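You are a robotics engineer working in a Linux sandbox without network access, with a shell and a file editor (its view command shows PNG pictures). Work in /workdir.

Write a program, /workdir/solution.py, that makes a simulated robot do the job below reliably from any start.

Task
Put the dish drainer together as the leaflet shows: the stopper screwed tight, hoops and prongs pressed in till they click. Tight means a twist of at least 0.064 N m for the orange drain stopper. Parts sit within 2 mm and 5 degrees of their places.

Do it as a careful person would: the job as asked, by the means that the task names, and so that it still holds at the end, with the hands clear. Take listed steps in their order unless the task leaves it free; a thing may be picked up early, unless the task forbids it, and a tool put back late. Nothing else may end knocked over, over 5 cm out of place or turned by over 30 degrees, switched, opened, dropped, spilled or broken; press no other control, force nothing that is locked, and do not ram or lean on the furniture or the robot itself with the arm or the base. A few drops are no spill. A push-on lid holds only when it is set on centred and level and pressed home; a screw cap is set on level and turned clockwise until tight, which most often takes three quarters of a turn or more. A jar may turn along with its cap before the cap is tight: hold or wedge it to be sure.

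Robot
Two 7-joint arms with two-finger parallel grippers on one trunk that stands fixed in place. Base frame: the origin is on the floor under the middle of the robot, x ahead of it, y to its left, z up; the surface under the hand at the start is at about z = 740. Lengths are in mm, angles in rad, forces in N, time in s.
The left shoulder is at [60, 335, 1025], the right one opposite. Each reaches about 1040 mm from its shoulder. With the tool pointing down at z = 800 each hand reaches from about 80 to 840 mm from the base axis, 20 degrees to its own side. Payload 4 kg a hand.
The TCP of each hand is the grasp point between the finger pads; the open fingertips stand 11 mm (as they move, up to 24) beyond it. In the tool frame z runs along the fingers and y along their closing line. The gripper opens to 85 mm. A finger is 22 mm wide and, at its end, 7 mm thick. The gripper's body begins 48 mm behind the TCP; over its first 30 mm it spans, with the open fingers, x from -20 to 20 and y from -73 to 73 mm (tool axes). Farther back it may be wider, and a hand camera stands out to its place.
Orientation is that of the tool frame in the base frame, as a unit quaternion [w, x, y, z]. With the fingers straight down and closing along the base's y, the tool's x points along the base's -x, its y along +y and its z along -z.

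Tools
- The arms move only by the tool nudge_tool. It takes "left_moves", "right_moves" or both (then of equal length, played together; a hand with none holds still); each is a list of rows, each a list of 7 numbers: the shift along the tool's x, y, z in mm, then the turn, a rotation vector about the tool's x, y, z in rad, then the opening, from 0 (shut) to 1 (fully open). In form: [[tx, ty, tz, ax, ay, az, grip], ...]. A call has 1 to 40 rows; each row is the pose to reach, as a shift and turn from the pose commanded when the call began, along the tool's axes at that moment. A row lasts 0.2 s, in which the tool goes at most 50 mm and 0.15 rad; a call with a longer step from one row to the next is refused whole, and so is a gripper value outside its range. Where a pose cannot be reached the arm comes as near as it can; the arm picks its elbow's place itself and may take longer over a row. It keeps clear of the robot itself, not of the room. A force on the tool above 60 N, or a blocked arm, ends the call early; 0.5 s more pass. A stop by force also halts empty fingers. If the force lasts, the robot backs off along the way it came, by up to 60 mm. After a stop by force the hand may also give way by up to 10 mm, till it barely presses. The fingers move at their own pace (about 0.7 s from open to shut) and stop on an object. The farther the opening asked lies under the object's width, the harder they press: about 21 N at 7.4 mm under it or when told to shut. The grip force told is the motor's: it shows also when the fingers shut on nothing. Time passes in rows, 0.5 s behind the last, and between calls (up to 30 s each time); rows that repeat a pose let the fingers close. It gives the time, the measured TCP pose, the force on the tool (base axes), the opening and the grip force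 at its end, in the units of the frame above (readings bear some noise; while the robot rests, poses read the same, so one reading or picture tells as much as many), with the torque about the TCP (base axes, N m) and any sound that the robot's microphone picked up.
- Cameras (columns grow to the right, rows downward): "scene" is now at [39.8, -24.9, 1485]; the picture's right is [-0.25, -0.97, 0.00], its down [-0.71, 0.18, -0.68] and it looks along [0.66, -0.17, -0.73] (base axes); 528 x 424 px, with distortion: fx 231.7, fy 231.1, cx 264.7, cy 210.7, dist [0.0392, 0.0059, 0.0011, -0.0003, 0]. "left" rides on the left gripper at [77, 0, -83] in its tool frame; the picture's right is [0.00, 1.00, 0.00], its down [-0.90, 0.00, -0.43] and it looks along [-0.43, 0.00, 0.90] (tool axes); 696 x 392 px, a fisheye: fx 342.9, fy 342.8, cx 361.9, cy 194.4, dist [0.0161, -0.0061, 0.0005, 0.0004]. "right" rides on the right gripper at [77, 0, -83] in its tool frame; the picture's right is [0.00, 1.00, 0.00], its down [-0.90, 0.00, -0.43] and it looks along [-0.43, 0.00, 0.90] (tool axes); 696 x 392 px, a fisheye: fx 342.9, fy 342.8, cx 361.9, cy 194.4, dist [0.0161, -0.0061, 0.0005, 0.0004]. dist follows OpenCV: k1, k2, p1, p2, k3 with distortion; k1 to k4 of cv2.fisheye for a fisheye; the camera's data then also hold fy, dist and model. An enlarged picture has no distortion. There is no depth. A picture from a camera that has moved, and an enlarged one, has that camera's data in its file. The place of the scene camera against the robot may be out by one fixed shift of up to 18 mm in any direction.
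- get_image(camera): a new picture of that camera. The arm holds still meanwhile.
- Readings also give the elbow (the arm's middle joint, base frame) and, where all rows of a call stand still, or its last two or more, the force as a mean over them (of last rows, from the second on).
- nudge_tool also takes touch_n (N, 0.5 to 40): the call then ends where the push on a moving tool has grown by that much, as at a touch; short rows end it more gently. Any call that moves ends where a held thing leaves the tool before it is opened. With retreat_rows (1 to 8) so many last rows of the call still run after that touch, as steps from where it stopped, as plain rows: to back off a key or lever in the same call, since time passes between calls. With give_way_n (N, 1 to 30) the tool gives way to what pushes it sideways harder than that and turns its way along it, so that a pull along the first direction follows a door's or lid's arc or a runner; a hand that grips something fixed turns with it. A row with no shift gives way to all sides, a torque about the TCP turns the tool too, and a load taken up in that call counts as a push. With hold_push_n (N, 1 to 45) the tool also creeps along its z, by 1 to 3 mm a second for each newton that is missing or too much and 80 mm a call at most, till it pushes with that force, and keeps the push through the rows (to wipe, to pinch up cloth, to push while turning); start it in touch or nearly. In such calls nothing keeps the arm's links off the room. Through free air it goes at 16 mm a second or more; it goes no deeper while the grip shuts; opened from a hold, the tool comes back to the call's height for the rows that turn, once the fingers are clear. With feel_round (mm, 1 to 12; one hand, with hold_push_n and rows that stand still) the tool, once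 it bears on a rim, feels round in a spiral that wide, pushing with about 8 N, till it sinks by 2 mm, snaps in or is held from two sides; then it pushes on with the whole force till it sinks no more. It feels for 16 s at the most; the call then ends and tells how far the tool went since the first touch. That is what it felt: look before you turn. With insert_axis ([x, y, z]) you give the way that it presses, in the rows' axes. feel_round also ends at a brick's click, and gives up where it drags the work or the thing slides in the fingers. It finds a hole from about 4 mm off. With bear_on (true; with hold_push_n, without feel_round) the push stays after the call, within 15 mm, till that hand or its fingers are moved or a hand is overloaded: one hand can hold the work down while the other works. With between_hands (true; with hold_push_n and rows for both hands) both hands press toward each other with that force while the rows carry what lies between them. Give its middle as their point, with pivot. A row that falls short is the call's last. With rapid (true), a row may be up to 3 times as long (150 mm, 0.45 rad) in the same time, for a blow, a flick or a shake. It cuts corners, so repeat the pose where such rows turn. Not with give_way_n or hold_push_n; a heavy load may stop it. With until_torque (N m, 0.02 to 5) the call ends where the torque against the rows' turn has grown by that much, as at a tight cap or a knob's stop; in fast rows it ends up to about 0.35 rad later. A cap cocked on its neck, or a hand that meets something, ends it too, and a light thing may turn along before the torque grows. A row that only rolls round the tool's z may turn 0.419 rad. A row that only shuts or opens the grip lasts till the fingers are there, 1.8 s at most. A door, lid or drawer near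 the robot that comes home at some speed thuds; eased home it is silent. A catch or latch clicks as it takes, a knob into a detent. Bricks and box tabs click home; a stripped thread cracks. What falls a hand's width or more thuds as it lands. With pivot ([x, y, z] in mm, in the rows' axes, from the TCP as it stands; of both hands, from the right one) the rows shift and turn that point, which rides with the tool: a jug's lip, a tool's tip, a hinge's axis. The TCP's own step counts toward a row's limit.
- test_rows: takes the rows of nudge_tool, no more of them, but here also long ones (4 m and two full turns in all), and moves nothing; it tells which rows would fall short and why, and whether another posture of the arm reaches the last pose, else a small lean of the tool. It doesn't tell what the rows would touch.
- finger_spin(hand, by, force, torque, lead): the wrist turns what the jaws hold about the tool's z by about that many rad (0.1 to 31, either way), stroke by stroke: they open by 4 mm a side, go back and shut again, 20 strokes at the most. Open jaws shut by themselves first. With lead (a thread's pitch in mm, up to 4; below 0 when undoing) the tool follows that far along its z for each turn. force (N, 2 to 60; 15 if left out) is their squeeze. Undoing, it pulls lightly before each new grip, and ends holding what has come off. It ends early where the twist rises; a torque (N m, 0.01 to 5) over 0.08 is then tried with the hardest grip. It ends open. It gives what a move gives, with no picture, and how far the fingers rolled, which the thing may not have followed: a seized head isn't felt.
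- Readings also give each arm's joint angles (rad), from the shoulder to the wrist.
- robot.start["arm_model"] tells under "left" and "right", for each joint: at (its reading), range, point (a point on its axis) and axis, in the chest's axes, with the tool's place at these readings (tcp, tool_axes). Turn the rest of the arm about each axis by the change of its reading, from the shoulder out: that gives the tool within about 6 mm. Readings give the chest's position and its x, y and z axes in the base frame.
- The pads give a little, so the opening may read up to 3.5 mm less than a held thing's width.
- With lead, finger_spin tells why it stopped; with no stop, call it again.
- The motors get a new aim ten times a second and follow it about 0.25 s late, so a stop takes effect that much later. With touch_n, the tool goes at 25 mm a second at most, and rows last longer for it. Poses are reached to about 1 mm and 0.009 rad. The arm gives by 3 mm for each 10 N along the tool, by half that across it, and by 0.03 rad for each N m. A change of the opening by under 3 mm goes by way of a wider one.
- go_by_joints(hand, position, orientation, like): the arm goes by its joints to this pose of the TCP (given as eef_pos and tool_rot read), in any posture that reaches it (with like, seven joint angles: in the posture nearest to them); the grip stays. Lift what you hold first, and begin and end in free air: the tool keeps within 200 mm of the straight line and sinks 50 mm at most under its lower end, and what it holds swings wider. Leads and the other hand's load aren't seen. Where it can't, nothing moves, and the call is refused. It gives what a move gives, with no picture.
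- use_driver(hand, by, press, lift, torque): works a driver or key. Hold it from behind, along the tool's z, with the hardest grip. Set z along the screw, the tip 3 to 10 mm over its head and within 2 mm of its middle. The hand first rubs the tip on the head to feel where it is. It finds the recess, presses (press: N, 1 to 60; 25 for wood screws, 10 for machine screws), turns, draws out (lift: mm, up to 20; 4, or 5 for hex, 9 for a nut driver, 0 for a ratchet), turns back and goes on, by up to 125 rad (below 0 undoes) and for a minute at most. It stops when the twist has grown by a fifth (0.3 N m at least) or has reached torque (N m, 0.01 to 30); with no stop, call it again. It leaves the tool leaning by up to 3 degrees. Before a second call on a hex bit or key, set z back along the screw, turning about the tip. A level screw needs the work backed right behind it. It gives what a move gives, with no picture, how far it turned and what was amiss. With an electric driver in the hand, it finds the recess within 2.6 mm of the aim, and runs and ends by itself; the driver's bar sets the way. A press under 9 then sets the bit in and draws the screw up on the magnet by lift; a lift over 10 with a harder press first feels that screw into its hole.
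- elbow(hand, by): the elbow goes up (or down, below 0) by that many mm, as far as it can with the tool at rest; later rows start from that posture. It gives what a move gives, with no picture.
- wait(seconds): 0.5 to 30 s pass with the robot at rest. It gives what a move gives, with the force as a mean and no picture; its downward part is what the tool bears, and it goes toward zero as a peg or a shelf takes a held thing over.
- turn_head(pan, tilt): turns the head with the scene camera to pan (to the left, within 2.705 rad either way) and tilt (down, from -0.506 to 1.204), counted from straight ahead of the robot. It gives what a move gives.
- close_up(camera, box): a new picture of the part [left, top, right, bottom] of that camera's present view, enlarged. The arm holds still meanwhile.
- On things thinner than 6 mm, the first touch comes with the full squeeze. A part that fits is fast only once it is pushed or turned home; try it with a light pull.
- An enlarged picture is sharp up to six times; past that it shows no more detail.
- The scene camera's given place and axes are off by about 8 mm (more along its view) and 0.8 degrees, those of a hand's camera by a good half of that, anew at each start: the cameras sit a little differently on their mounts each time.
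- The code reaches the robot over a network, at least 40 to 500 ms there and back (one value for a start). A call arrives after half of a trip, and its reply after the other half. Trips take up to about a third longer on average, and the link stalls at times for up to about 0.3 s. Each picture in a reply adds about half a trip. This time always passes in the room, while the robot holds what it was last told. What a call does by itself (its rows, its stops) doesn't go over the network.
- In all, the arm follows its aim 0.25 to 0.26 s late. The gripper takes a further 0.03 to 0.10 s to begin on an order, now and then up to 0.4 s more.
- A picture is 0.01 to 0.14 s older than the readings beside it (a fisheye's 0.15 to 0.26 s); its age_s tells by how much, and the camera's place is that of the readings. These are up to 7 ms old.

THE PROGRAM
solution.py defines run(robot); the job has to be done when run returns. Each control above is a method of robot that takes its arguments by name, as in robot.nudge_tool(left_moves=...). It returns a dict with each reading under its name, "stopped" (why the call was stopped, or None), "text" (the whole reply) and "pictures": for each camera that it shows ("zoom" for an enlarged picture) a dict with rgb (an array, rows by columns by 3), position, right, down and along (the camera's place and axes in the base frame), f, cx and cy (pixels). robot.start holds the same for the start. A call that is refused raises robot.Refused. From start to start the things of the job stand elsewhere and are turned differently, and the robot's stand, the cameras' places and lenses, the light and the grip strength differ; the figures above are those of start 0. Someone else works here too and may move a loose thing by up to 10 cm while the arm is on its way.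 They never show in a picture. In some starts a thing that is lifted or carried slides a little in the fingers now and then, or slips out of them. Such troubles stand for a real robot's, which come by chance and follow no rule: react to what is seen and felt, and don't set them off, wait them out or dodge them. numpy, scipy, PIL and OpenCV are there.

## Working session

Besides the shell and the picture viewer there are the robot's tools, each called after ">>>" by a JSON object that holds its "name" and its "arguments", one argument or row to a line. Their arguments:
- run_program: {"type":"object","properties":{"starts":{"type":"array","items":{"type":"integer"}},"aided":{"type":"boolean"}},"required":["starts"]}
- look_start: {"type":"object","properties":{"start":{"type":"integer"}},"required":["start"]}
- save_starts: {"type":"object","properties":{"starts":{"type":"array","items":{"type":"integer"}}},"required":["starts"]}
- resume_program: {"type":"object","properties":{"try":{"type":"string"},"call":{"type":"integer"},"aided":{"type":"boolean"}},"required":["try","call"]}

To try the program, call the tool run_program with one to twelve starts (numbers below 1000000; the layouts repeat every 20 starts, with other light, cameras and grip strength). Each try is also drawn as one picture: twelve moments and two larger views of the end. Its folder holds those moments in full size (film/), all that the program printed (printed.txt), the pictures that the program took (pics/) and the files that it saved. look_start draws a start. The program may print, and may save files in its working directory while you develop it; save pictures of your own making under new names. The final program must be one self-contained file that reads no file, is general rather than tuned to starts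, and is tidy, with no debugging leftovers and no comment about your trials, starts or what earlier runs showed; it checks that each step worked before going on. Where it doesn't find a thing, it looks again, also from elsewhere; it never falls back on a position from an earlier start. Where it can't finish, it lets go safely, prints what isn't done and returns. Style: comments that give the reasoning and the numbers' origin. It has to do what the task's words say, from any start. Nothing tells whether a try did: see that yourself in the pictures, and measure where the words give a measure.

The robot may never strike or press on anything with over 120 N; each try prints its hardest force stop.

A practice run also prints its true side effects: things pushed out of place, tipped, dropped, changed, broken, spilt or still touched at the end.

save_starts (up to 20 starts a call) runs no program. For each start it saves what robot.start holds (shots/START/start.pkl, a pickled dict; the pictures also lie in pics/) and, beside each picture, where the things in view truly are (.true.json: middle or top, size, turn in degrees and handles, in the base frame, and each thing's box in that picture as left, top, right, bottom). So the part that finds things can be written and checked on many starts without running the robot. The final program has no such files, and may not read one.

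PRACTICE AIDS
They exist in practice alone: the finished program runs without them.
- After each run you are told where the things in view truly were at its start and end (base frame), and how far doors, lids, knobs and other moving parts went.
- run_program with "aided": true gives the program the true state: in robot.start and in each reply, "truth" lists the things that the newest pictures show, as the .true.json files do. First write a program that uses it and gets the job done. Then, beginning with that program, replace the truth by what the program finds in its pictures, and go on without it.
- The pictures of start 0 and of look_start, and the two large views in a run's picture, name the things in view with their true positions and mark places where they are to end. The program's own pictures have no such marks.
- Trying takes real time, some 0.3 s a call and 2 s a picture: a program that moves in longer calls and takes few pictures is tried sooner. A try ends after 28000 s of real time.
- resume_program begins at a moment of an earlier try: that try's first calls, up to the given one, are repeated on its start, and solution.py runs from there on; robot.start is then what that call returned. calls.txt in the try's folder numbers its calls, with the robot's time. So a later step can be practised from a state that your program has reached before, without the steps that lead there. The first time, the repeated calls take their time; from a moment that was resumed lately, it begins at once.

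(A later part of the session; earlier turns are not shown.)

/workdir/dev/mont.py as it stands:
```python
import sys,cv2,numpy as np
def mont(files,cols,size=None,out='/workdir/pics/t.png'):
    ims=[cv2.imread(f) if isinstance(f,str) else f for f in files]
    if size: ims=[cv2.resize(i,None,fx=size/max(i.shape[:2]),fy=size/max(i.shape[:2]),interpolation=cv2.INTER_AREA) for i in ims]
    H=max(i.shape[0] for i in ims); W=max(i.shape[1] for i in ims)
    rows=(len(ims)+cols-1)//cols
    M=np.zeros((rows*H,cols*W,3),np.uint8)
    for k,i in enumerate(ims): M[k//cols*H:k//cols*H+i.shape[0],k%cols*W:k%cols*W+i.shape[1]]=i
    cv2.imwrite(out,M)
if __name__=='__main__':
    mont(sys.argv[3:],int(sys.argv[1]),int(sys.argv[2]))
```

```bash
cd /workdir/dev; cat p3_find.py p4_arm.py
```

```text
# ---------------------------------------------------------------------------- the table from above

def consensus(shots, colour, corner, size, z, step):
    """The share of the shots that show the colour at each place of the level z."""
    views = [s.plan_view(s.colour(colour), corner, size, z, step) for s in shots]
    return sum(v * valid for v, valid in views) / np.maximum(sum(valid for _, valid in views), 2)


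class Plan:
    """Where the table is bare, where parts may lie at all, and where there are black stands."""

    CORNER, SIZE, STEP = np.array([100.0, -1100.0]), (950, 1700), 2.0

    def __init__(self, shots, base):
        def seen(colour, height):
            return consensus(shots, colour, self.CORNER, self.SIZE, base[2, 3] + height, self.STEP)

        self.table, self.wood = base[2, 3], seen('wood', 0)
        # A gap in the wood that is far wider than any part is the floor, the leaflet, the tub or the cloth.
        on_base = self.footprint(BASE, base, 25)
        self.open = self.shrunk(~self.shrunk(~(self.shrunk(self.wood > 0.6, 8) | on_base), 85), 70)
        self.stands = cv2.GaussianBlur(seen('black', BOARD + 6) + 0.3 * (1 - seen('wood', BOARD + 2)), (0, 0), 2)
        self.stands *= self.shrunk(self.open, 22) & ~on_base

    def shrunk(self, mask, radius):
        return self.STEP * cv2.distanceTransform(mask.astype(np.uint8), cv2.DIST_L2, 5) > radius

    def footprint(self, model, T, margin):
        cells = (apply(T, model.corners)[:, :2] - self.CORNER) / self.STEP
        outline = cv2.convexHull(cells[:, ::-1].astype(np.int32))
        return ~self.shrunk(cv2.fillConvexPoly(np.ones(self.wood.shape, np.uint8), outline, 0), margin)

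    def at(self, image, points):
        cells = np.clip((points[..., :2] - self.CORNER) / self.STEP + 0.5, 0, np.array(image.shape) - 1)
        return image[tuple(np.moveaxis(cells.astype(int), -1, 0))]

    def find_board(self, board, others):
        """The pose at which the board's black stands show, with wood beside them; or None."""
        taken = np.any([self.footprint(*other, 5) for other in others] + [self.stands < 0.4], 0)
        spots = (self.CORNER + self.STEP * np.argwhere(~taken)) @ (1, 1j)
        yaws, n = np.arange(0, 360, 1.5) * DEG, len(board.black)
        pattern = np.exp(1j * yaws)[:, None] * ((np.array(board.black + board.bare) - board.black[-1]) @ (1, 1j))
        best, least = None, 0.2
        for spot in spots:
            points = spot + pattern
            shown = np.minimum(self.at(self.stands, np.stack([points.real, points.imag], -1)), 0.8)
            score = shown[:, :n].mean(1) - shown[:, n:].mean(1)
            if score.max() > least:
                least = score.max()
                best = shift(spot.real, spot.imag, self.table) @ turn(Z * yaws[score.argmax()])
        return None if best is None else best @ shift(-np.r_[board.black[-1], 0])


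# ---------------------------------------------------------------------------- finding the parts

UPRIGHT, ON_EDGE, FLAT_ON, INVERTED = (turn(v * math.pi / 2) for v in (0 * X, X, Y, 2 * X))
SELF_STANDING = (STOPPER, HOLDER)       # the others stand only in a stand or socket


class Search:
    """Where each view shows a part's colour, projected onto the table under a box of the room."""

    STEP, RIM = 2.0, 130.0

    def __init__(self, model, shots, low, high, known):
        self.model, self.low, self.high, self.corner = model, low, high, low[:2] - self.RIM
        self.views = []
        for shot in shots:
            image = np.dstack([shot.colour(model.colour), shot.colour('black')])
            image, valid = shot.plan_view(image, self.corner, (high - low)[:2] + 2 * self.RIM, low[2], self.STEP, known)
            valid[[0, -1]] = valid[:, [0, -1]] = False
            # Thin parts must not fall between the probes; a black stand may hide a part's foot.
            black = 0.55 * image[..., 1]
            on, round_it = (np.maximum(c, black) for c in (cv2.dilate(image[..., 0], np.ones((3, 3))), image[..., 0]))
            # Views from afar count less.
            eye = shot.frame[:3, 3]
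            spots = self.corner + self.STEP * np.moveaxis(np.indices(valid.shape), 0, -1)
            sight = valid * ramp(np.linalg.norm(spots - eye[:2], axis=-1) / (eye[2] - low[2]), 2.2, 0.9)
            self.views.append((eye, np.dstack([on * sight, round_it * sight, sight]).astype(np.float32)))
        # The probes, from the part's middle: all over it, then just inside its outmost corners.
        self.random = np.random.default_rng(0)
        self.inside = self.random.choice(skin(model.pieces, 3.0, -1.0), 32) - model.centre
        if model is HOLDER:
            self.inside = self.random.permutation(block(*[(-0.85, 0, 0.85)] * 3) * (24, 40, 41))
        ways = unit(self.random.normal(size=(60, 3)) / np.ptp(model.corners, axis=0))
        self.hull = model.corners[np.unique((ways @ model.corners.T).argmax(1))] - model.centre
        self.probes = np.vstack([self.inside, self.hull - unit(self.hull)])

    def spots(self, eye, points):
        drop = (eye[2] - self.low[2]) / np.maximum(eye[2] - points[..., 2:], 1)
        return (eye[:2] - self.corner + (points[..., :2] - eye[:2]) * drop) / self.STEP

    @staticmethod
    def read(image, spots):
        at = np.moveaxis(spots + 0.5, -1, 0).astype(np.intp)
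        return np.moveaxis(image.reshape(-1, 3)[np.ravel_multi_index(at, image.shape[:2], 'clip')], -1, 0)

    def agreed(self, points):
        """The share of the views that see each point which show the colour there."""
        on, _, sight = sum(self.read(image, self.spots(eye, points)) for eye, image in self.views)
        return on / np.maximum(sight, 1.6)

    def match(self, points):
        """For each set of probes: the colour on them less that 4 mm outside their outline."""
        total, count = np.zeros(len(points)), np.zeros(len(points))
        ways = circle(1.0, n=12)[:, :2]
        # Only the top of the holder is lit well enough to look white.
        weights = ramp(points[..., 2] - points[..., 2].max(1)[:, None], -25, -12) ** (self.model is HOLDER)
        weights /= weights.sum(1)[:, None]
        for eye, image in self.views:
            rows = self.read(image, self.spots(eye, points[:, :6]))[2].any(1)
            spots = self.spots(eye, points[rows])
            outmost = np.take_along_axis(spots, (ways @ spots.transpose(0, 2, 1)).argmax(2)[..., None], 1)
            on, _, seen = (self.read(image, spots) * weights[rows]).sum(2)
            _, round_it, seen_round = self.read(image, outmost + ways * 4 / self.STEP).mean(2)
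            # Glare can spoil a view, so none counts for less than nothing.
            total[rows] += np.maximum((2 * on - seen) * seen_round - round_it * seen, 0)
            count[rows] += seen * seen_round
        return total / np.maximum(count, 1.6)

    def foot(self, R):
        return (R[:, 2] @ self.hull.T).min(1)

    def score(self, R, p):
        """How likely the part is at these turns and places of its middle, up to about 1."""
        height = self.foot(R) + p[:, 2] - self.low[2]
        odd = ramp(height, -2, -8) + 0.1 * ramp(height, BOARD, 20) + 0.1 * ramp(height, 20, 60)     # sunk, afloat
        odd += 0.03 * (R[:, 2, 2] < 0.95) + (R[:, 2, 2] < -0.5) * (self.model not in SELF_STANDING)
        return self.match(self.probes @ R.transpose(0, 2, 1) + p[:, None]) - odd

    def value(self, T):
        return self.score(T[None, :3, :3], apply(T, self.model.centre)[None])[0]

    def scatter(self, plan):
        """Random poses through the coloured spots of the room, most of them at rest."""
        random = self.random
        grid = np.stack(np.meshgrid(*(np.arange(a + 2, b, 5.0) for a, b in zip(self.low, self.high)), indexing='ij'), -1)
        patches, _ = label((self.agreed(grid) > 0.66) & plan.at(plan.open, grid), np.ones((3, 3, 3)))
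        # A wide patch of the colour gets few more tries than a part.
        sizes = np.bincount(patches.ravel())[patches].ravel()
        chance = (patches.ravel() > 0) * np.minimum(sizes / 30, (sizes / 30) ** -0.7) + 1e-9
        n = int(np.clip(chance.sum() * 40, 6000, 40000))
        rests = np.array([UPRIGHT, UPRIGHT, UPRIGHT, ON_EDGE, ON_EDGE, FLAT_ON, INVERTED])[:, :3, :3]
        R = Rotation.from_rotvec(np.outer(random.uniform(0, 2 * math.pi, n), Z)).as_matrix() @ random.choice(rests, n)
        any_way = np.arange(n) % 4 == 0
        R[any_way] = Rotation.random(any_way.sum(), random_state=0).as_matrix()
        p = random.choice(grid.reshape(-1, 3), n, p=chance / chance.sum())
        p -= np.einsum('nij,nj->ni', R, random.choice(self.inside, n))
        p[:, 2] = np.where(any_way, p[:, 2], self.low[2] + random.uniform(0, BOARD, n) - self.foot(R))
        return R, p

    def guesses(self, plan):
        """The likeliest poses: random ones are scored, and the better ones are bred."""
        model, random = self.model, self.random
        R, p = self.scatter(plan)
        value = np.concatenate([self.score(R[k:k + 4000], p[k:k + 4000]) for k in range(0, len(p), 4000)])
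        for keep, spread in zip((800, 500, 300, 200, 150, 100), (6, 5, 4, 3, 2, 1)):
            # Only the best pose of each place and attitude lives on, so that no part crowds out another.
            order = np.argsort(-value)
            kind = np.c_[p / 12, 2 * R[:, 2, 2], 2 * abs(R[:, 0, 2 if model.round else 0])].round()
            best = order[np.sort(np.unique(kind[order], axis=0, return_index=True)[1])[:keep]]
            R, p, value = R[best], p[best], value[best]
            for k in range(12):
                free = (1, 1, 1) if k % 2 else (0, 0, 1)      # every other step keeps it resting as it is
                R1 = Rotation.from_rotvec(random.normal(0, spread / model.radius, p.shape) * free).as_matrix() @ R
                p1 = p + random.normal(0, 0.6 * spread, p.shape) * (1, 1, free[0])
                value1 = self.score(R1, p1)
                better = value1 > value
                R[better], p[better], value[better] = R1[better], p1[better], value1[better]
        found = []
        for k in np.argsort(-value):
            T = pose(R[k], p[k]) @ shift(-model.centre)
            near = [other for other in found if np.linalg.norm(apply(T - other, model.centre)) < 20]
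            if value[k] > 0.3 and len(near) < 4 and all(model.apart(T, other) > 10 for other in near):
                found.append(T)
        return found


def sharpest(shots, point, count=4):
    """The views that show the point in most detail."""
    showing = [s for s in shots if s.within(s.project(point), 15) and s.pick(s.cover(), s.project(point)) > 1e5]
    return sorted(showing, key=lambda s: np.linalg.norm(s.frame[:3, 3] - point) / s.f[0])[:count]


def upright(T):
    return T[2, 2] > 0.9999


def fit_part(model, T, shots, others, spread=4.0):
    """Fit a part that is within about `spread` mm of T; one that stands upright stays so."""
    turning = spread / model.radius
    rising, tipping = (0.7, FLAT) if upright(T) else (spread / 2, turning)
    reaches = (1.5 * spread, spread, spread / 2, 1.2)
    return refine(model, T, shots, (spread, spread, rising, tipping, tipping, turning), reaches, others)


def variants(model, guess, table):
    """Poses that look much like the guess from afar, each with a bonus for how usual it is."""
    turns = np.arange(0, 360, 90 if model is HOLDER else 180) * DEG
    found = [(guess @ shift(model.centre) @ turn(X * a) @ shift(-model.centre), 0.0) for a in turns]
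    if model not in SELF_STANDING:
        found = [(T, bonus) for T, bonus in found if T[2, 2] > -0.5]
    for T, _ in list(found):
        if T[2, 2] > 0.9:
            T = nudged(T, np.r_[0, 0, 0, rotvec(swing(T[:3, 2], Z))], model.centre)
            heights = (0.0, BOARD) if model in SELF_STANDING else (BOARD,)
            found += [(shift(0, 0, table + h - T[2, 3]) @ T, 0.05 if model in SELF_STANDING else 0.25)
                      for h in heights if abs(table + h - T[2, 3]) < 12] + [(T, 0.02)]
    return found


def find_parts(model, count, shots, low, high, known, plan, stands=()):
    """Up to `count` parts of this kind in a box over the table: in the stands, then anywhere."""
    found = []
    for anywhere in (False, True):
        if len(found) == count or not (anywhere or len(stands)):
            continue
        search, fits = Search(model, shots, low, high, known + found), []
        guesses = search.guesses(plan)[:6 + 4 * (count - len(found))] if anywhere else stands
        for guess in guesses:
            views = sharpest(shots, apply(guess, model.centre))
            for T, bonus in variants(model, guess, low[2]) if anywhere else [(guess, 0.0)]:
                T, share = fit_part(model, T, views, known + found) if len(views) > 1 else (T, 0)
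                value = search.value(T) + 0.3 * (model is HOLDER and T[2, 2] > 0.5)     # its rim is harder to fit
                DBG.append((model.name, anywhere, T, share, value, bonus))
                if share > 0.4 and value > 0.2:
                    fits.append((share + value + bonus, T))
        for _, T in sorted(fits, key=lambda fit: -fit[0]):
            if len(found) < count and all(np.linalg.norm(apply(T - other.pose, model.centre)) > 20 for other in found):
                found.append(Thing(model, T))
    return found
DBG = []


# ---------------------------------------------------------------------------- the arm
# Link lengths and joint ranges are those of the right arm's arm_model, less a margin.

SHOULDER = np.array([60.0, -335.0, 1025.0])
UPPER_ARM, FOREARM, HAND = 420.8, 314.4, 309.5
REACH = 723.0           # from the shoulder to the wrist, with the elbow still bent by 0.35
JOINT_LOW = np.array([-2.0, 0.1, -2.9, 0.35, -2.6, 0.2, -2.85])
JOINT_HIGH = np.array([2.0, 2.1, 2.9, 2.4, 2.6, 1.95, 2.85])
DOWN = turn(Y * math.pi)
GIVE = np.array([0.15, 0.15, 0.3])      # mm per N, along the tool's axes
ROW_SHIFT, ROW_TURN = 45.0, 0.14      # a row may have 50 mm and 0.15 rad


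def joints_for(T):
    """The joint angles that put the tool at T with the elbow up, or None if the arm is too short."""
    def frame(R, about_z, about_y):
        return R @ (turn(Z * about_z) @ turn(Y * about_y))[:3, :3]

    def polar(v):
        return math.atan2(v[1], v[0]), math.acos(np.clip(v[2], -1, 1))

    wrist = T[:3, 3] - HAND * T[:3, 2] - SHOULDER
    span = np.linalg.norm(wrist)
    if not UPPER_ARM - FOREARM < span < UPPER_ARM + FOREARM:
        return None
    u = wrist / span
    up = unit(Z - u * u[2])
    along = (UPPER_ARM ** 2 - FOREARM ** 2 + span ** 2) / (2 * span)
    elbow = along * u + math.sqrt(UPPER_ARM ** 2 - along ** 2) * up
    q1, q2 = polar(elbow / UPPER_ARM)
    R = frame(np.eye(3), q1, q2)
    q3, q4 = polar(R.T @ unit(wrist - elbow))
    R = frame(R, q3, q4)
    q5, q6 = polar(R.T @ T[:3, 2])
    q7, _ = polar(-frame(R, q5, q6).T @ T[:3, 0])
    return np.array([q1, q2, -q3, q4, -q5, q6, -q7])


def reachable(T):
    q = joints_for(T)
    return q is not None and (q >= JOINT_LOW).all() and (q <= JOINT_HIGH).all()


def within_reach(T):
    """T, shifted level till the arm is neither stretched out nor folded up.

    With the wrist too near, the upper arm stands upright and joints 1 and 3 wind up."""
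    wrist = T[:3, 3] - HAND * T[:3, 2] - SHOULDER
    out = math.hypot(*wrist[:2])
    allowed = np.clip(out, max(285, 170 + 0.57 * wrist[2]), math.sqrt(max(REACH ** 2 - wrist[2] ** 2, 0)))
    return shift((allowed - out) * unit(wrist * (1, 1, 0))) @ T


def hand_pose(position, lean, yaw):
    """Fingers down and turned by yaw (0: camera toward the robot); the wrist leans to (x, y)."""
    return shift(position) @ turn((-lean[1], lean[0], 0)) @ turn(Z * yaw) @ DOWN


def lean_of(T):
    return np.cross(rotvec(swing(-Z, T[:3, 2])), Z)[:2]


def wrapped(a):
    return (a + math.pi) % (2 * math.pi) - math.pi


def roll_of(T):
    """The angle of the wrist's last joint."""
    return joints_for(within_reach(T))[6]


def route(A, B, roll):
    """Poses from A to B.  The last joint, now at `roll`, turns evenly and so stays off its stops."""
    first, last = roll + wrapped(roll_of(A) - roll), roll_of(B)
    way, leaning = B[:3, 3] - A[:3, 3], lean_of(B) - lean_of(A)
    n = int(max(np.linalg.norm(way) / 36, (abs(last - first) + np.linalg.norm(leaning)) / 0.125)) + 1
    path = []
    for s in np.arange(1, n) / n:
        T = within_reach(hand_pose(A[:3, 3] + s * way, lean_of(A) + s * leaning, 0))
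        path.append(T @ turn(Z * (roll_of(T) - first - s * (last - first))))
    return path + [B]


def read_pose(reply, side):
    w, x, y, z = reply[side + '_tool_rot']
    return pose(Rotation.from_quat([x, y, z, w]).as_matrix(), reply[side + '_eef_pos'])


def rows_through(start, poses, grip, shift_limit=ROW_SHIFT, turn_limit=ROW_TURN):
    """Rows of nudge_tool for straight moves from start through the poses."""
    rows, last = [], start
    for T in poses:
        step = inv(last) @ T
        by, about = step[:3, 3], rotvec(step)
        n = int(max(np.linalg.norm(by) / shift_limit, np.linalg.norm(about) / turn_limit)) + 1
        for s in np.arange(1, n + 1) / n:
            M = inv(start) @ last @ shift(s * by) @ turn(s * about)
            rows.append([*map(float, M[:3, 3]), *map(float, rotvec(M)), float(grip)])
        last = T
    return rows


class Arm:
    """The right arm, with its camera."""

    def __init__(self, robot):
        self.robot, self.reply = robot, robot.start
        self.opening = FULL_OPENING
        self.bias = np.eye(4)       # from the TCP's reading to the place that the camera's data give
        self.lens, self.tint = np.eye(4), 1.0
        self.optics = Shot(robot.start['pictures']['right'], FULL_OPENING)
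        self.snaps = 0

    def call(self, control, **arguments):
        self.reply = getattr(self.robot, control)(**arguments)
        self.snaps += sum(line.count('snap') + line.count('click')
                          for line in self.reply['text'].split('\n') if line.startswith('heard'))
        return self.reply['stopped']

    @property
    def tool(self):
        return read_pose(self.reply, 'right') @ self.bias

    @property
    def gap(self):
        return self.reply['right_finger_gap']

    @property
    def force(self):
        return np.array(self.reply['right_wrist_force'], float)

    @property
    def roll(self):
        return self.reply['right_joint angles'][6]

    def play(self, rows, **options):
        return self.call('nudge_tool', right_moves=rows, **options)

    def still(self, count):
        return [[0.0] * 6 + [self.opening / FULL_OPENING]] * count

    def move(self, *poses, step=ROW_SHIFT, **options):
        """Straight through the poses; returns why the move was stopped, or None."""
        poses = list(poses)
        while poses:
            # One call takes 40 rows; under half a turn its rotation vectors stay unambiguous.
            start, count = self.tool, 1
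            while (count < len(poses) and np.linalg.norm(rotvec(inv(start) @ poses[count])) < 2.9
                   and len(rows_through(start, poses[:count + 1], 0, step)) < 39):
                count += 1
            rows = rows_through(start, poses[:count], self.opening / FULL_OPENING, step)
            poses = poses[count - (len(rows) > 39):]
            stopped = self.play(rows[:39] + rows[:39][-1:], **options)
            if stopped:
                return stopped
        return None

    def miss(self, T):
        """How far the tool is from T, in mm; height counts half, and 0.016 rad count as 1 mm."""
        off = (self.tool - T)[:3, 3] * (1, 1, 0.5)
        return max(np.linalg.norm(off), 60 * np.linalg.norm(rotvec(inv(self.tool) @ T)))

    def settle(self, T, within=1.0):
        """The joints stick and slip by about 1 mm, so the aim is repeated till it is met."""
        for _ in range(3):
            if self.miss(T) > within:
                self.move(T, touch_n=8)

    def relax(self):
        """Give way to what presses on the tool, so that the arm doesn't spring when it lets go."""
        for _ in range(3):
            if np.linalg.norm(self.force) > 3:
                T = self.tool
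                self.move(T @ shift(GIVE * (T[:3, :3].T @ self.force)))

    def open_to(self, gap):
        self.opening = float(np.clip(gap, 0, FULL_OPENING))
        self.play(self.still(2))

    def shot(self, picture):
        shot = Shot(picture, self.gap, self.lens, self.tint)
        self.bias = inv(read_pose(self.reply, 'right')) @ shot.tool
        return shot

    def picture(self):
        return self.shot(self.robot.get_image(camera='right')['pictures']['right'])

    def close_up(self, points, least=120):
        """An enlarged square picture that holds the points, at least `least` pixels of the view."""
        uv = self.optics.pixels(apply(inv(self.tool @ MOUNT @ self.lens), points))
        size = np.array([self.optics.width, self.optics.height])
        side = int(np.clip(np.ptp(uv, axis=0).max() + 24, least, size.min()))
        corner = np.clip((uv.min(0) + uv.max(0) - side) / 2, 0, size - side).astype(int).tolist()
        reply = self.robot.close_up(camera='right', box=corner + [c + side for c in corner])
        return self.shot(reply['pictures']['zoom'])

    def look(self, points):
        """The whole view and a close-up, taken again if the arm crept between the two."""
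        for _ in range(3):
            shots = [self.picture(), self.close_up(points)]
            if np.linalg.norm(apply(shots[0].tool - shots[1].tool, 60 * Z)) < 0.6:
                break
        return shots
```

```bash
cd /workdir/dev; cat p5_plan.py debug.py rec.py
```

```text
# ---------------------------------------------------------------------------- the scene

TABLE = 740.0       # from the task; the base's fitted pose gives it more exactly
TRAVEL = 128.0      # the hand and its load travel this high; a prong in its stand reaches 105


class Scene:
    """What is known to be where."""

    def __init__(self):
        self.base = None
        self.fitted = []        # the parts that are in place, with poses in the base's frame
        self.loose = []
        self.boards = []
        self.plan = None        # the table as the last survey showed it

    @property
    def table(self):
        return TABLE if self.base is None else self.base[2, 3]

    def parts(self, without=None):
        return ([Thing(model, self.base @ T) for model, T in self.fitted]
                + [part for part in self.loose if part is not without])

    def replace(self, part, *by):
        self.loose = [other for other in self.loose if other is not part] + list(by)

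    def points(self, without=None):
        things = [Thing(BASE, self.base), *self.boards, *self.parts(without)]
        return np.vstack([apply(T, model.skin) for model, T in things])

    def trespass(self, T):
        """How many mm the hand at T stands out toward the leaflet or the wall on the right.

        The leaflet leans back by 27 degrees, is 265 high, and may begin right behind the base."""
        x, y, z = (apply(T, HAND_CORNERS) - (0, 0, self.table)).T
        back = T[0, 3] + 40
        if self.base is not None:
            back = max(back, apply(self.base, BASE.corners)[:, 0].max() + 15)
        return max(((x - back - 0.5 * z) * (z < 290)).max(), min(T[1, 3] - 120, -680) - y.min(), 0)

    def strain(self, T):
        """The cost of a pose of the tool; infinite if the arm can't take it."""
        q = joints_for(T)
        wrist = T[:3, 3] - HAND * T[:3, 2]
        if q is None or wrist[0] < 170:     # that is where the trunk begins
            return math.inf
        room = min((q - JOINT_LOW).min(), (JOINT_HIGH - q).min())
        return math.inf if room < 0 else angle(T[:3, 2], -Z) ** 2 + max(0.3 - room, 0) + self.trespass(T) / 40

    def raised(self, T, load=(), height=TRAVEL):
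        """T, lifted till the hand and its load (points in the tool frame) are that high."""
        lowest = apply(T, np.vstack([HAND_CORNERS, *load]))[:, 2].min()
        return shift(0, 0, max(self.table + height - lowest, 0)) @ T

    def free(self, T, gap, points, margin):
        """Whether the hand can come straight down to T without meeting the table or the points."""
        boxes = hand_boxes(gap)
        boxes += np.where(np.arange(len(boxes)) < 4, margin, margin + 3)[:, None, None] * np.array([-1, 1])
        up = np.where(abs(T[2, :3]) < 1e-6, 1e-6, T[2, :3])
        for box in boxes:
            corners = apply(T, block(*box))
            low, high = corners.min(0), corners.max(0)
            if low[2] < self.table - 1:
                return False
            near = points[(points > low).all(1) & (points[:, :2] < high[:2]).all(1)]
            # The heights of the hand at which each point is between each pair of the box's sides.
            heights = (apply(inv(T), near)[:, :, None] - box) / up[:, None]
            if (heights.max(2).min(1) > np.maximum(heights.min(2).max(1), 0)).any():
                return False
        return True

    def bare_spots(self, near, radius):
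        """Places of bare table with that much room round them, nearest first and well apart."""
        plan, step = self.plan, 6.0
        grid = np.stack(np.meshgrid(np.arange(200, 700, step), np.arange(-750, 250, step), indexing='ij'), -1)
        wood = plan.at(plan.wood, grid) > 0.5
        taken = np.clip(((self.points()[:, :2] - grid[0, 0]) / step).astype(int), 0, np.array(wood.shape) - 1)
        wood[tuple(taken.T)] = wood[[0, -1]] = wood[:, [0, -1]] = False
        room = step * cv2.distanceTransform(wood.astype(np.uint8), cv2.DIST_L2, 5)
        found = []
        for spot in sorted(grid[room > min(radius, 0.9 * room.max())], key=lambda p: np.linalg.norm(p - near[:2])):
            if all(np.linalg.norm(spot - other) > 90 for other in found):
                found.append(spot)
        return found[:3]


# ---------------------------------------------------------------------------- planning a grip

# tool: the tool's pose in the part's frame.  width: the part's, between the pads.
Grasp = namedtuple('Grasp', 'tool width cost')
# Where the gripped point lies on the pad (across it, and from its tip), and that place's cost.
PAD_SPOTS = ((0, 14, 0.0), (0, 7, 0.2), (4, 5.5, 0.4), (-4, 5.5, 0.4), (7, 4, 0.7), (-7, 4, 0.7), (0, 2, 1.0))


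def grasps(point, closing, width, cost=0.0):
    """Grasps of one point, with the hand anywhere round the line along which it closes."""
    toward = X if closing is Z else -Z
    frame = pose(np.stack([np.cross(closing, toward), closing, toward], 1), point)
    return [Grasp(frame @ turn(Y * tilt) @ shift(-across, 0, depth - fingertip(width)), width,
                  cost + extra + 0.5 * min(abs(tilt), 1))
            for tilt in np.arange(-165, 181, 15) * DEG for across, depth, extra in PAD_SPOTS]


# The first point of each part is the one for a part that stands upright.
GRASPS = {model: sorted(itertools.chain(*lists), key=lambda grasp: grasp.cost) for model, lists in {
    STOPPER: [grasps((0, 0, 20.5), Y, 25.5), grasps((0, 0, 14), Z, 28, 1.0)],
    PRONG: [grasps((0, 0, 74), Y, 13), grasps((0, 0, 48), Y, 13.5, 0.6)],
    HOOP: [grasps((0, 0, 80), Y, 8), grasps((40, 0, 48), X, 8, 1.0), grasps((-40, 0, 48), X, 8, 1.0)],
    HOLDER: [grasps((0, 0, 59), X, 48), grasps((0, 0, 36), X, 48, 0.5), grasps((22.7, 0, 36), Z, 72, 1.0)],
    DIVIDER: [grasps((0, 0, 87), Y, 2.4), grasps((0, 0, 80), X, 26, 1.0), grasps((0, 0, 56), X, 41.6, 1.5)],
}.items()}

# pose: the part's, where the hand goes to.  gap: the opening on the way in or out.
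Stop = namedtuple('Stop', 'cost pose gap')


def turnings(model, T):
    """The poses in which the part looks as it does at T; a round one's begin with y level."""
    if model.round and abs(T[2, 2]) < 0.95:
        level = unit(np.cross(Z, T[:3, 2]))
        T = pose(np.stack([np.cross(level, T[:3, 2]), level, T[:3, 2]], 1), T[:3, 3])
    return [T @ S for S in model.turns]


def best_stop(scene, model, poses, grasp, points, gaps, now):
    """The cheapest of the part's poses at which the hand fits, with this grasp; or None.

    `gaps` are the openings to try, as room beside the part.  `now` is where the tool is."""
    options = []
    for P in poses:
        T = P @ grasp.tool
        if T[2, 2] < -0.45 and abs(T[2, 1]) < 0.5:      # leaning 63 degrees at most, closing about level
            cost = scene.strain(T)
            if cost < math.inf:
                top = scene.raised(T, [apply(inv(grasp.tool), model.corners)])
                short = np.linalg.norm(within_reach(top) - top)
                if short < 15:
                    options.append((cost + short / 30 + 0.02 * (1 - T[:3, 0] @ now[:3, 0]), P))
    found = []
    for cost, P in sorted(options, key=lambda option: option[0]):
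        if found and cost > min(stop.cost for stop in found):
            break
        T = P @ grasp.tool
        if scene.free(T, grasp.width, points, 1.0):
            for k, (room, margin) in enumerate(gaps):
                gap = min(grasp.width + 2 * room, FULL_OPENING)
                if scene.free(T, gap, points, margin):
                    found.append(Stop(cost + 0.25 * k, P, gap))
                    break
    return min(found, key=lambda stop: stop.cost, default=None)


# Room beside the part and margin to other things: ample if that can be had, else tight.
PICK_GAPS = ((8, 6.0), (8, 2.5), (4, 1.5), (2.2, 0.8))
DROP_GAPS = ((5, 5.0), (2.2, 0.8))


def plan_pick(scene, part, targets, now):
    """The cheapest (grasp, stop) to pick the part up so that it can go to one of the targets."""
    model, points = part.model, scene.points(without=part)
    poses, best, limit = turnings(*part), None, math.inf
    for grasp in GRASPS[model]:
        if grasp.cost >= limit:
            break
        if not clears_itself(model, grasp):
            continue
        pick = best_stop(scene, model, poses, grasp, points, PICK_GAPS, now)
        if pick and grasp.cost + pick.cost < limit:
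            drop = best_stop(scene, model, targets, grasp, points, DROP_GAPS, pick.pose @ grasp.tool)
            if drop and grasp.cost + pick.cost + drop.cost < limit:
                best, limit = (grasp, pick), grasp.cost + pick.cost + drop.cost
    return best


def clears_itself(model, grasp):
    """Whether nothing of the hand but the pads' faces meets the part."""
    points = apply(inv(grasp.tool), model.skin)[:, None]
    boxes = hand_boxes(grasp.width + 4)
    return not ((points > boxes[:, :, 0]) & (points < boxes[:, :, 1])).all(2).any()


def view_pose(scene, point, roll, slant, distance, load):
    """A pose from which the camera sees the point, as near to that roll and slant as may be.

    The slant is the hand's lean toward the camera's side.  The point is seen 0.2 rad above the
    picture's middle, clear of the fingers, and so from 14 degrees more than the slant."""
    aim = apply(MOUNT, distance * np.array([0, -math.sin(0.2), math.cos(0.2)]))
    yaw = roll - math.pi + math.atan2(*(point - SHOULDER)[1::-1])
    best, limit = None, math.inf
    changes = itertools.product(np.arange(-5, 6) * 0.15, np.arange(-5, 6) * 0.15, (0, 0.4, -0.4, 0.8, -0.8))
    for change in sorted(changes, key=lambda c: math.hypot(c[0], c[1], c[2] / 2)):
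        cost = 4 * math.hypot(change[0], change[1], change[2] / 2)
        if cost > limit:
            break
        lean = change[:2] - slant * np.array([math.cos(yaw + change[2]), math.sin(yaw + change[2])])
        if np.linalg.norm(lean) < 0.9:
            T = scene.raised(hand_pose(point, lean, yaw + change[2]) @ shift(-aim), load)
            cost += scene.strain(T) + np.linalg.norm(within_reach(T) - T) / 30
            if cost < limit and abs(roll_of(T) - roll) < 1.6:
                best, limit = T, cost
    return best


# ======== dev only
import pickle, time as _time, traceback, builtins
_LOG = open('log.txt', 'w')
_STATE = dict(t=0.0, pic=0, truth={}, rec=[], depth=0, calls=0)
def log(*a):
    builtins.print(f'[{_STATE["calls"]:4d} {_STATE["t"]:6.1f}]', *a, file=_LOG, flush=True)
def print(*a):
    log('PRINT', *a)
    if not str(a[0]).startswith('  '): builtins.print(f'[{_STATE["calls"]} {_STATE["t"]:.0f}s]', *a)
def _p(T, m=None):
    c = T[:3, 3] if m is None else apply(T, m.centre)
    return f'{np.round(c, 1).tolist()} tilt {angle(T[:3, 2], Z if m else -Z) / DEG:.1f} yaw {(yaw_of(T) if m else yaw_of(inv(swing(-Z, T[:3, 2])) @ T @ DOWN)) / DEG:.1f}'
def _truth(m, T):
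    c = apply(T, m.centre); best = None
    for t in _STATE['truth']:
        if m.name in t['name'] and 'board' not in t['name'] and (best is None or np.linalg.norm(c - t['centre']) < np.linalg.norm(c - best['centre'])): best = t
    return '' if best is None else f' | err {np.round(c - best["centre"], 1).tolist()} true tilt {best.get("tilt")} yaw {best.get("yaw")}'
class _Proxy:
    def __init__(self, robot):
        self._r = robot; self.start = robot.start; self.Refused = robot.Refused
    def __getattr__(self, name):
        f = getattr(self._r, name)
        def g(**k):
            o = f(**k); _STATE['calls'] += 1
            if 'truth' in o and o.get('pictures'):
                _STATE['truth'] = o['truth'] or []; _STATE['rec'].append(dict(truth=_STATE['truth'], call=_STATE['calls']))
            for p in o.get('pictures', {}).values():
                p['call'] = _STATE['calls']
            if 't' in o:
                _STATE['t'] = o['t']
            if 'right_eef_pos' in o and name != 'wait':
                opts = {a: b for a, b in k.items() if 'moves' not in a and a != 'insert_axis'}
                heard = [l for l in o['text'].split('\n') if l.startswith('heard') or l.startswith('felt') or 'short' in l]
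                log('    ', name[:5], len(k.get('right_moves', [])), opts or '', _p(read_pose(o, 'right')), 'F', o['right_wrist_force'], 'gap', o['right_finger_gap'], 'q', np.round(o['right_joint angles'], 1).tolist(), (o['stopped'] or '').replace(' (right hand)', '').replace('; the commanded pose is now the measured one', '').replace('the force on the tool changed by as much as was asked', 'TOUCH')[:150], heard or '')
            return o
        return g
_shot_init = Shot.__init__
def _init(self, picture, gap, *a):
    _shot_init(self, picture, gap, *a); self.call = picture.get('call', 0)
Shot.__init__ = _init
_refine = refine
def refine(model, T, shots, sigma, reaches, others=(), axes=np.eye(4), centre=None):
    P, q = _refine(model, T, shots, sigma, reaches, others, axes, centre)
    if not _STATE['depth']:
        log('  fit', model.name, 'pics', [s.call for s in shots], 'q %.2f' % q, 'moved %.1f' % np.linalg.norm(apply(P - T, model.corners), axis=1).max(), _p(P, model), _truth(model, P))
        _STATE['rec'].append(dict(model=model.name, T=T, P=P, q=q, sigma=sigma, reaches=reaches, axes=axes, centre=centre, others=[(m.name, U) for m, U in others],
                                  shots=[(s.call, s.gap, inv(s.given) @ s.frame, s.tint) for s in shots]))
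    return P, q
_find_parts = find_parts
def find_parts(model, count, shots, low, high, known, plan, stands=()):
    _STATE['depth'] += 1; t = _time.process_time()
    F = _find_parts(model, count, shots, low, high, known, plan, stands); _STATE['depth'] -= 1
    log('find', model.name, len(F), 'of', count, 'pics', [s.call for s in shots], '%.1fs' % (_time.process_time() - t))
    for f in F: log('     ', _p(f.pose, model), _truth(model, f.pose) if len(shots) < 4 else '')
    _STATE['rec'].append(dict(find=model.name, count=count, low=low, high=high, others=[(m.name, U) for m, U in known], found=[f.pose for f in F], stands=stands,
                              shots=[(s.call, s.gap, inv(s.given) @ s.frame, s.tint) for s in shots]))
    return F
_calibrate = calibrate
def calibrate(T, shots):
    r = _calibrate(T, shots); log('calibrate', np.round(r[0][:3, 3], 1), np.round(rotvec(r[0]), 4), _p(r[1], BASE), np.round(r[2], 2), _truth(BASE, r[1])); return r
_plan_pick = plan_pick
def plan_pick(scene, part, targets, now):
    t = _time.process_time(); r = _plan_pick(scene, part, targets, now)
    log('plan', part.model.name, _p(part.pose, part.model), len(targets), '%.1fs' % (_time.process_time() - t), None if r is None else f'grasp {np.round(r[0].tool[:3, 3], 1).tolist()} tilt {angle(r[0].tool[:3, 2], -Z) / DEG:.0f} cost {r[0].cost:.2f} pick {r[1].cost:.2f} gap {r[1].gap}')
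    return r
for _n in ('survey', 'find_base', 'study', 'take', 'deliver', 'insert', 'fasten', 'put_down', 'screw', 'look_again', 'install', 'finish', 'regrip', 'in_place'):
    if hasattr(Job, _n):
        def _wrap(f, n):
            def g(self, *a, **k):
                log('==', n, *[x.model.name for x in a if isinstance(x, Thing)]); return f(self, *a, **k)
            return g
        setattr(Job, _n, _wrap(getattr(Job, _n), _n))
_track_held = Job.track_held
def _th(self, shots):
    _track_held(self, shots)
    m = self.held.model; tool = shots[0].tool; c = apply(tool @ self.held.pose, m.centre)
    ts = [t for t in _STATE['truth'] if m.name in t['name'] and 'board' not in t['name']]
    t = min(ts, key=lambda t: np.linalg.norm(c - t['centre'])) if ts else None
    if t:
        e = apply(inv(tool), t['centre']); P = tool @ self.gripped
        log('  HELD', m.name, 'true-gripped', np.round(e - apply(self.gripped, m.centre), 1).tolist(), 'true-est', np.round(e - apply(self.held.pose, m.centre), 1).tolist(), 'tilt true', t.get('tilt'), 'gripped %.1f est %.1f' % (angle(P[:3, 2], Z) / DEG, angle((tool @ self.held.pose)[:3, 2], Z) / DEG))
    _STATE['rec'].append(dict(held=m.name, gripped=self.gripped, est=self.held.pose, width=self.width, true=t, others=[(k.name, U) for k, U in self.scene.parts()], shots=[(s.call, s.gap, inv(s.given) @ s.frame, s.tint) for s in shots]))
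Job.track_held = _th
_survey = Job.survey
def _sv(self, wide):
    _survey(self, wide); _STATE['rec'].append(dict(base=self.scene.base))
    for b in self.scene.boards: log('board', b.model.name, _p(b.pose, b.model))
Job.survey = _sv
_run = run
def run(robot):
    try: _run(_Proxy(robot))
    except Exception: log(traceback.format_exc()); builtins.print(traceback.format_exc()[-1500:])
    finally: pickle.dump(_STATE['rec'], open('rec.pkl', 'wb')); log('END')
from lib import *
import json
from PIL import Image
MODELS={m.name:m for m in (STOPPER,PRONG,HOOP,HOLDER,DIVIDER,BASE,*[b.model for b in BOARDS])}
class Run:
    def __init__(s,name):
        s.dir=glob.glob(f'/workdir/runs/{name}*')[0]
        s.rec=pickle.load(open(s.dir+'/rec.pkl','rb'))
        calls=[int(l.split()[0]) for l in open(s.dir+'/calls.txt') if l.split()[3] in('get_image','close_up')]
        files=sorted((f for f in glob.glob(s.dir+'/pics/*.png') if not os.path.basename(f).startswith('000_')),key=lambda f:int(os.path.basename(f).split('_')[0]))
        s.files=dict(zip(calls,files)); s.n=(len(calls),len(files))
    def picture(s,call):
        f=s.files[call]; d=json.load(open(f[:-4]+'.json')); d['rgb']=np.array(Image.open(f).convert('RGB')); return d
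    def shot(s,spec):
        call,gap,lens,tint=spec; sh=Shot(s.picture(call),gap,lens,tint); sh.call=call; return sh
    def shots(s,r): return [s.shot(x) for x in r['shots']]
    def fits(s,model=None,call=None):
        return [r for r in s.rec if 'P' in r and (model is None or r['model']==model) and (call is None or call in [x[0] for x in r['shots']])]
    def finds(s,model=None): return [r for r in s.rec if 'find' in r and (model is None or r['find']==model)]
def others(r): return [Thing(MODELS[n],T) for n,T in r['others']]
def save(ims,cols,size,name='t'):
    fs=[]
    for i,im in enumerate(ims):
        cv2.imwrite(f'/tmp/m{i}.png',im); fs.append(f'/tmp/m{i}.png')
    os.system(f'python3 /workdir/dev/mont.py {cols} {size} '+' '.join(fs))
```

```bash
cd /workdir/dev; sed -n 1,290p p6_job.py
```

```text
# ---------------------------------------------------------------------------- the job

# Each part's place in the base's frame, in the leaflet's order.
STEPS = ([Thing(STOPPER, shift(*DRAIN, DRAIN_TOP - 11.6))]
         + [Thing(PRONG, shift(*p, FLOOR)) for p in PRONG_SOCKETS]
         + [Thing(HOOP, shift(x, -35, FLOOR) @ turn(Z * math.pi / 2)) for x, _ in HOOP_SOCKETS[::2]]
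         + [Thing(HOLDER, shift(*SEAT, FLOOR)), Thing(DIVIDER, shift(*SEAT, FLOOR + 2.5))])
# How far above its place a part meets the mouth of what it goes into.
MOUTH = {STOPPER: 11.6, PRONG: PRONG_TOP - FLOOR, HOOP: HOOP_TOP - FLOOR,
         HOLDER: SEAT_TOP - FLOOR, DIVIDER: 72 - 2.5}
THREAD = 6.2            # the stopper rests on its thread this far above its place: three turns of 2 mm
CLICKING = (PRONG, HOOP)
# The ways a part can be put down to be gripped anew, the one nearest to upright first.
RESTS = {STOPPER: (UPRIGHT, FLAT_ON), PRONG: (FLAT_ON,), HOOP: (ON_EDGE,), DIVIDER: (ON_EDGE,),
         HOLDER: (UPRIGHT, ON_EDGE, FLAT_ON)}
LEFT_PARK = (340, 580, 1120)    # beside the left shoulder, out of the right arm's way
ALL_ROUND = (2.1, 0.0, -2.1)    # angles of the wrist's last joint, a third of a turn apart


class Surprise(Exception):
    """Things are not as the last look showed them."""


def up(height):
    return shift(0, 0, height)


class Job:
    def __init__(self, robot):
        self.arm, self.scene = Arm(robot), Scene()
        self.held = None        # the part in the fingers, with its pose in the tool frame
        self.gripped = None     # that pose as it was when the fingers closed
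        self.width = 0.0        # the gap at which they closed
        self.lost_at = None     # where the hand was when a part left it
        self.calibrated = False

    # ------------------------------------------------------------------ moving

    @property
    def load(self):
        return [apply(self.held.pose, self.held.model.corners)] if self.held else []

    @property
    def carried(self):
        return [Thing(self.held.model, self.arm.tool @ self.held.pose)] if self.held else []

    def check_grip(self):
        if self.held and self.arm.gap < 0.5 * self.width:
            name, self.held, self.lost_at = self.held.model.name, None, self.arm.tool[:3, 3]
            raise Surprise(f'the {name} has left the fingers')

    def move(self, *poses, **options):
        """A move through what should be free air."""
        stopped = self.arm.move(*poses, **options)
        self.check_grip()
        if stopped:
            raise Surprise(f'a move was stopped: {stopped}')

    def rise(self):
        """Straight up to the travel height; slowly at first, out of a stand or past a neighbour."""
        T = self.arm.tool
        height = self.scene.raised(T, self.load)[2, 3] - T[2, 3]
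        if height > 3:
            steps = [h for h in (4, 10, 16, 22, 30, 45, 75, 105) if h < height] + [height]
            self.move(*[within_reach(up(h) @ T) for h in steps])

    def travel(self, T):
        """To the travel height over T."""
        arm = self.arm
        self.rise()
        goal = within_reach(self.scene.raised(T, self.load))
        self.move(*[within_reach(self.scene.raised(P, self.load)) for P in route(arm.tool, goal, arm.roll)])
        # The arm picks its own elbow's place; every plan here counts on the highest one.
        if np.abs(arm.reply['right_joint angles'] - joints_for(goal)).max() > 0.5:
            arm.call('elbow', hand='right', by=200)
            self.move(goal)

    def lower(self, T):
        """Down to T from above it, feeling for anything in the way."""
        height = self.arm.tool[2, 3] - T[2, 3]
        self.move(*[within_reach(up(h) @ T) for h in np.arange(0, max(height, 1), 25)[::-1]], touch_n=8)

    def views(self, points, distance, slant, rolls=ALL_ROUND, zoom=0):
        """Pictures of the places from all round, beginning at the side that the hand is on."""
        arm, shots = self.arm, []
        for roll in rolls[::-1] if arm.roll < 0 else rolls:
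            left = list(points)
            while left:
                point = left.pop(np.argmin([np.linalg.norm(p - arm.tool[:3, 3]) for p in left]))
                T = view_pose(self.scene, point, roll, slant, distance, self.load)
                if T is not None:
                    self.travel(T)
                    arm.play(arm.still(1))
                    shots.append(arm.close_up(point + block(*[(-zoom, zoom)] * 3)) if zoom else arm.picture())
        return shots

    # ------------------------------------------------------------------ looking

    def find_base(self):
        """Look over the table till the base is seen; returns the pictures that showed it."""
        arm, scene = self.arm, self.scene
        first = (480, -240) if scene.base is None else scene.base[:2, 3]
        for place in (first, first, (550, 50), (550, -520), (380, -240), (680, -240)):
            shots = self.views([np.r_[place, scene.table]], 480, 0.0, (2.3, -0.4))
            if not self.calibrated:
                arm.tint = tint_of(shots, scene.table)
            for T in base_candidates([s.corrected(arm.lens, arm.tint) for s in shots], scene.table)[:2]:
                shots = self.measure_base(T)
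                if shots:
                    return shots
        raise Surprise('the base is not to be seen')

    def measure_base(self, T):
        """Fit the base near T from close by; the first time, calibrate the camera on it."""
        arm, scene = self.arm, self.scene
        if self.calibrated:
            shots = self.views([T[:3, 3]], 330, 0.1, (np.clip(arm.roll, -2.3, 2.3),))
            T, share = fit_base(T, shots[0], self.carried, scene.fitted) if shots else (T, 0)
        else:
            shots = self.views([T[:3, 3]], 300, 0.3, (2.3, 1.15, 0.0, -1.15, -2.3))
            if len(shots) < 4:
                return []
            lens, T, shares = calibrate((base_candidates(shots, scene.table) + [T])[0], shots)
            share = shares.min()
            if share > 0.55:
                arm.lens, self.calibrated = lens, True
        if share <= 0.55:
            return []
        scene.base = T
        return [s.corrected(arm.lens, arm.tint) for s in shots]

    def survey(self, wide):
        """Find the loose parts: on both sides of the base, and wherever one was lost."""
        scene = self.scene
        self.arm.opening = FULL_OPENING     # the fingers hide least when they are wide apart
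        shots = self.find_base()
        middle = scene.base[:3, 3]
        places = [middle + (dx, dy, 0) for dx, dy in ((-50, 320), (-170, -170), (40, -280), (-130, -380))]
        if wide:
            places += [middle + (dx, dy, 0) for dx, dy in ((-200, -450), (120, -450), (-200, 0), (0, 520))]
        if self.lost_at is not None or scene.fitted:
            places.append(middle)
        if self.lost_at is not None:
            places.append(np.r_[self.lost_at[:2], scene.table])
        shots += self.views(places, 380, 0.25)
        scene.plan, scene.boards, scene.loose, stands = Plan(shots, scene.base), [], [], []
        for board in BOARDS:
            T = scene.plan.find_board(board, scene.boards)
            if T is not None:
                scene.boards.append(Thing(board.model, T))
                stands += [Thing(model, T @ place) for model, place in board.places]
        low, high = np.r_[150, middle[1] - 620, scene.table], middle + (260, 680, 115)
        for model in (PRONG, HOOP, DIVIDER, STOPPER, HOLDER):
            count = sum(s.model is model for s in STEPS) - sum(s.model is model for s in scene.fitted)
            scene.loose += find_parts(model, count, shots, low, high, scene.parts(), scene.plan,
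                                      [T for kind, T in stands if kind is model])

    def study(self, part):
        """The part as close, slanting views show it, or None if it isn't there."""
        model, scene = part.model, self.scene
        centre = apply(part.pose, model.centre)
        self.arm.opening = FULL_OPENING
        shots = self.views([centre], 250, 0.45, zoom=model.radius + 15)
        low, high = np.r_[centre[:2] - 70, scene.table], np.r_[centre[:2] + 70, scene.table + 115]
        found = find_parts(model, 1, shots, low, high, scene.parts(without=part), scene.plan)
        scene.replace(part, *found)
        return found[0] if found else None

    def track_base(self, shots, near):
        """Fit the base anew: it slides easily.  The fit is best at its point `near`."""
        scene = self.scene
        others = scene.parts() + self.carried
        T, share = refine(BASE, scene.base, shots, (3, 3, 0.5, 0.003, 0.003, 0.02), (4, 2, 1.2, 0.8), others,
                          centre=near)
        if share < 0.6:
            T, share = fit_base(scene.base, shots[0], self.carried, scene.fitted)
        if share < 0.6:
            raise Surprise('the base is not where it was')
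        scene.base = turn(Z * yaw_of(T))
        scene.base[:3, 3] = apply(T, near) - apply(scene.base, near)

    def track_held(self, shots):
        """Fit the part in the fingers.  The flat pads let it slide and turn only in their plane,
        though a hoop can roll about its wire, too."""
        model, tool = self.held.model, shots[0].tool
        grip = apply(inv(self.gripped), (0, 0, fingertip(self.width) - 10))
        rolling = 0.03 if model is HOOP else 0.01
        P, share = refine(model, tool @ self.gripped, shots, (1.2, 0.4, 1.2, rolling, 0.02, rolling),
                          (4, 2.5, 1.5, 1, 0.8), self.scene.parts(), tool, grip)
        self.held = Thing(model, inv(tool) @ P)

    # ------------------------------------------------------------------ picking up

    def offset(self, T, step):
        """The pose T of a part, in the frame of the step's place."""
        place = self.scene.base @ step.pose
        return inv(place) @ step.model.alike(T, place)

    def in_socket(self, T, step):
        off = self.offset(T, step)
        return math.hypot(*off[:2, 3]) < 3 and off[2, 3] < MOUTH[step.model] - 2 and angle(off[:3, 2], Z) < 0.25

    def targets(self, step, near):
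        """Lists of poses to bring a part to: its place, else ever less upright on the table."""
        model, scene = step.model, self.scene
        yield turnings(model, up(THREAD * (model is STOPPER)) @ scene.base @ step.pose)
        spots = scene.bare_spots(near, model.radius + 45)
        for rest in RESTS[model]:
            T = rest @ shift(-model.centre)
            T = up(scene.table - model.lowest(T)) @ T
            halves = (0, math.pi) if rest is not UPRIGHT else (0,)
            yield [shift(*spot, 0) @ turn(Z * yaw) @ T @ turn(Z * half) for spot in spots
                   for yaw in np.arange(0, 360, 30) * DEG for half in halves]

    def choose(self, step):
        """A part for this step and how to grip it.  One that has fallen goes first."""
        model, scene = step.model, self.scene
        parts = [part for part in scene.loose if part.model is model]
        for part in sorted(parts, key=lambda p: (not self.in_socket(p.pose, step), upright(p.pose),
                                                 np.linalg.norm(p.pose[:3, 3] - SHOULDER))):
            if model not in CLICKING or not upright(part.pose):
                part = self.study(part)
                if part is None:
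                    continue
            for targets in self.targets(step, part.pose[:3, 3]):
                plan = plan_pick(scene, part, targets, self.arm.tool)
                if plan:
                    return (part, *plan)
        raise Surprise(f'no {model.name} is seen where it can be gripped')

    def take(self, step):
        arm, scene = self.arm, self.scene
        part, grasp, stop = self.choose(step)
        model, T = part.model, stop.pose
        self.rise()
        arm.opening = stop.gap
        self.travel(T @ grasp.tool)
        # Look from the travel height, and again from just over the part if that is much lower.
        top = apply(T, model.corners)[:, 2].max() - scene.table
        for height in (TRAVEL, top + 15) if top < TRAVEL - 50 else (TRAVEL,):
            if height < TRAVEL:
                self.lower(scene.raised(T @ grasp.tool, height=height))
            fit, share = fit_part(model, T, [arm.close_up(apply(T, model.corners))], scene.parts(without=part))
            if share < 0.5:
                raise Surprise(f'the {model.name} is not where it was')
            # A single view can't tell a tilt from a shift, so it only corrects what it is sure of.
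            if upright(T) or model.apart(fit, T) > 3:
                T = model.alike(fit, T)
        goal = T @ grasp.tool
        self.lower(up(12) @ goal)
        arm.settle(up(12) @ goal)
        if arm.move(goal, step=3, touch_n=5):
            arm.relax()
            if arm.miss(goal) > 2.5:
                raise Surprise(f'the fingers met something over the {model.name}')
        scene.replace(part)
        self.grip(model, grasp, goal, stop.gap)

    def grip(self, model, grasp, goal, gap):
        """Shut the fingers on a part that would sit as the grasp says with the tool at the goal."""
        arm = self.arm
        off = inv(arm.tool) @ goal
        arm.open_to(0)
        if abs(arm.gap - grasp.width) > max(1.5, 0.2 * grasp.width):
            arm.open_to(gap)
            raise Surprise(f'the fingers did not close on the {model.name}')
        # Closing has centred the part between the pads; along them it is where it was seen.
        self.gripped = shift(off[0, 3], 0, off[2, 3]) @ turn(Y * rotvec(off)) @ inv(grasp.tool)
        self.held, self.width = Thing(model, self.gripped), arm.gap

    # ------------------------------------------------------------------ putting in

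    def release(self, gap):
        self.arm.relax()
        part, self.held = self.carried[0], None
        self.arm.open_to(gap)
        return part

    def deliver(self, step):
        """Bring the held part to its place and fasten it (True), or put it down (False)."""
        model, scene = step.model, self.scene
        self.arm.snaps = 0
        if self.in_socket(self.carried[0].pose, step):
            self.fasten(step, self.width + 4.4)
            return True
        self.rise()
        grasp = Grasp(inv(self.held.pose), self.width, 0.0)
        for k, targets in enumerate(self.targets(step, self.arm.tool[:3, 3])):
```

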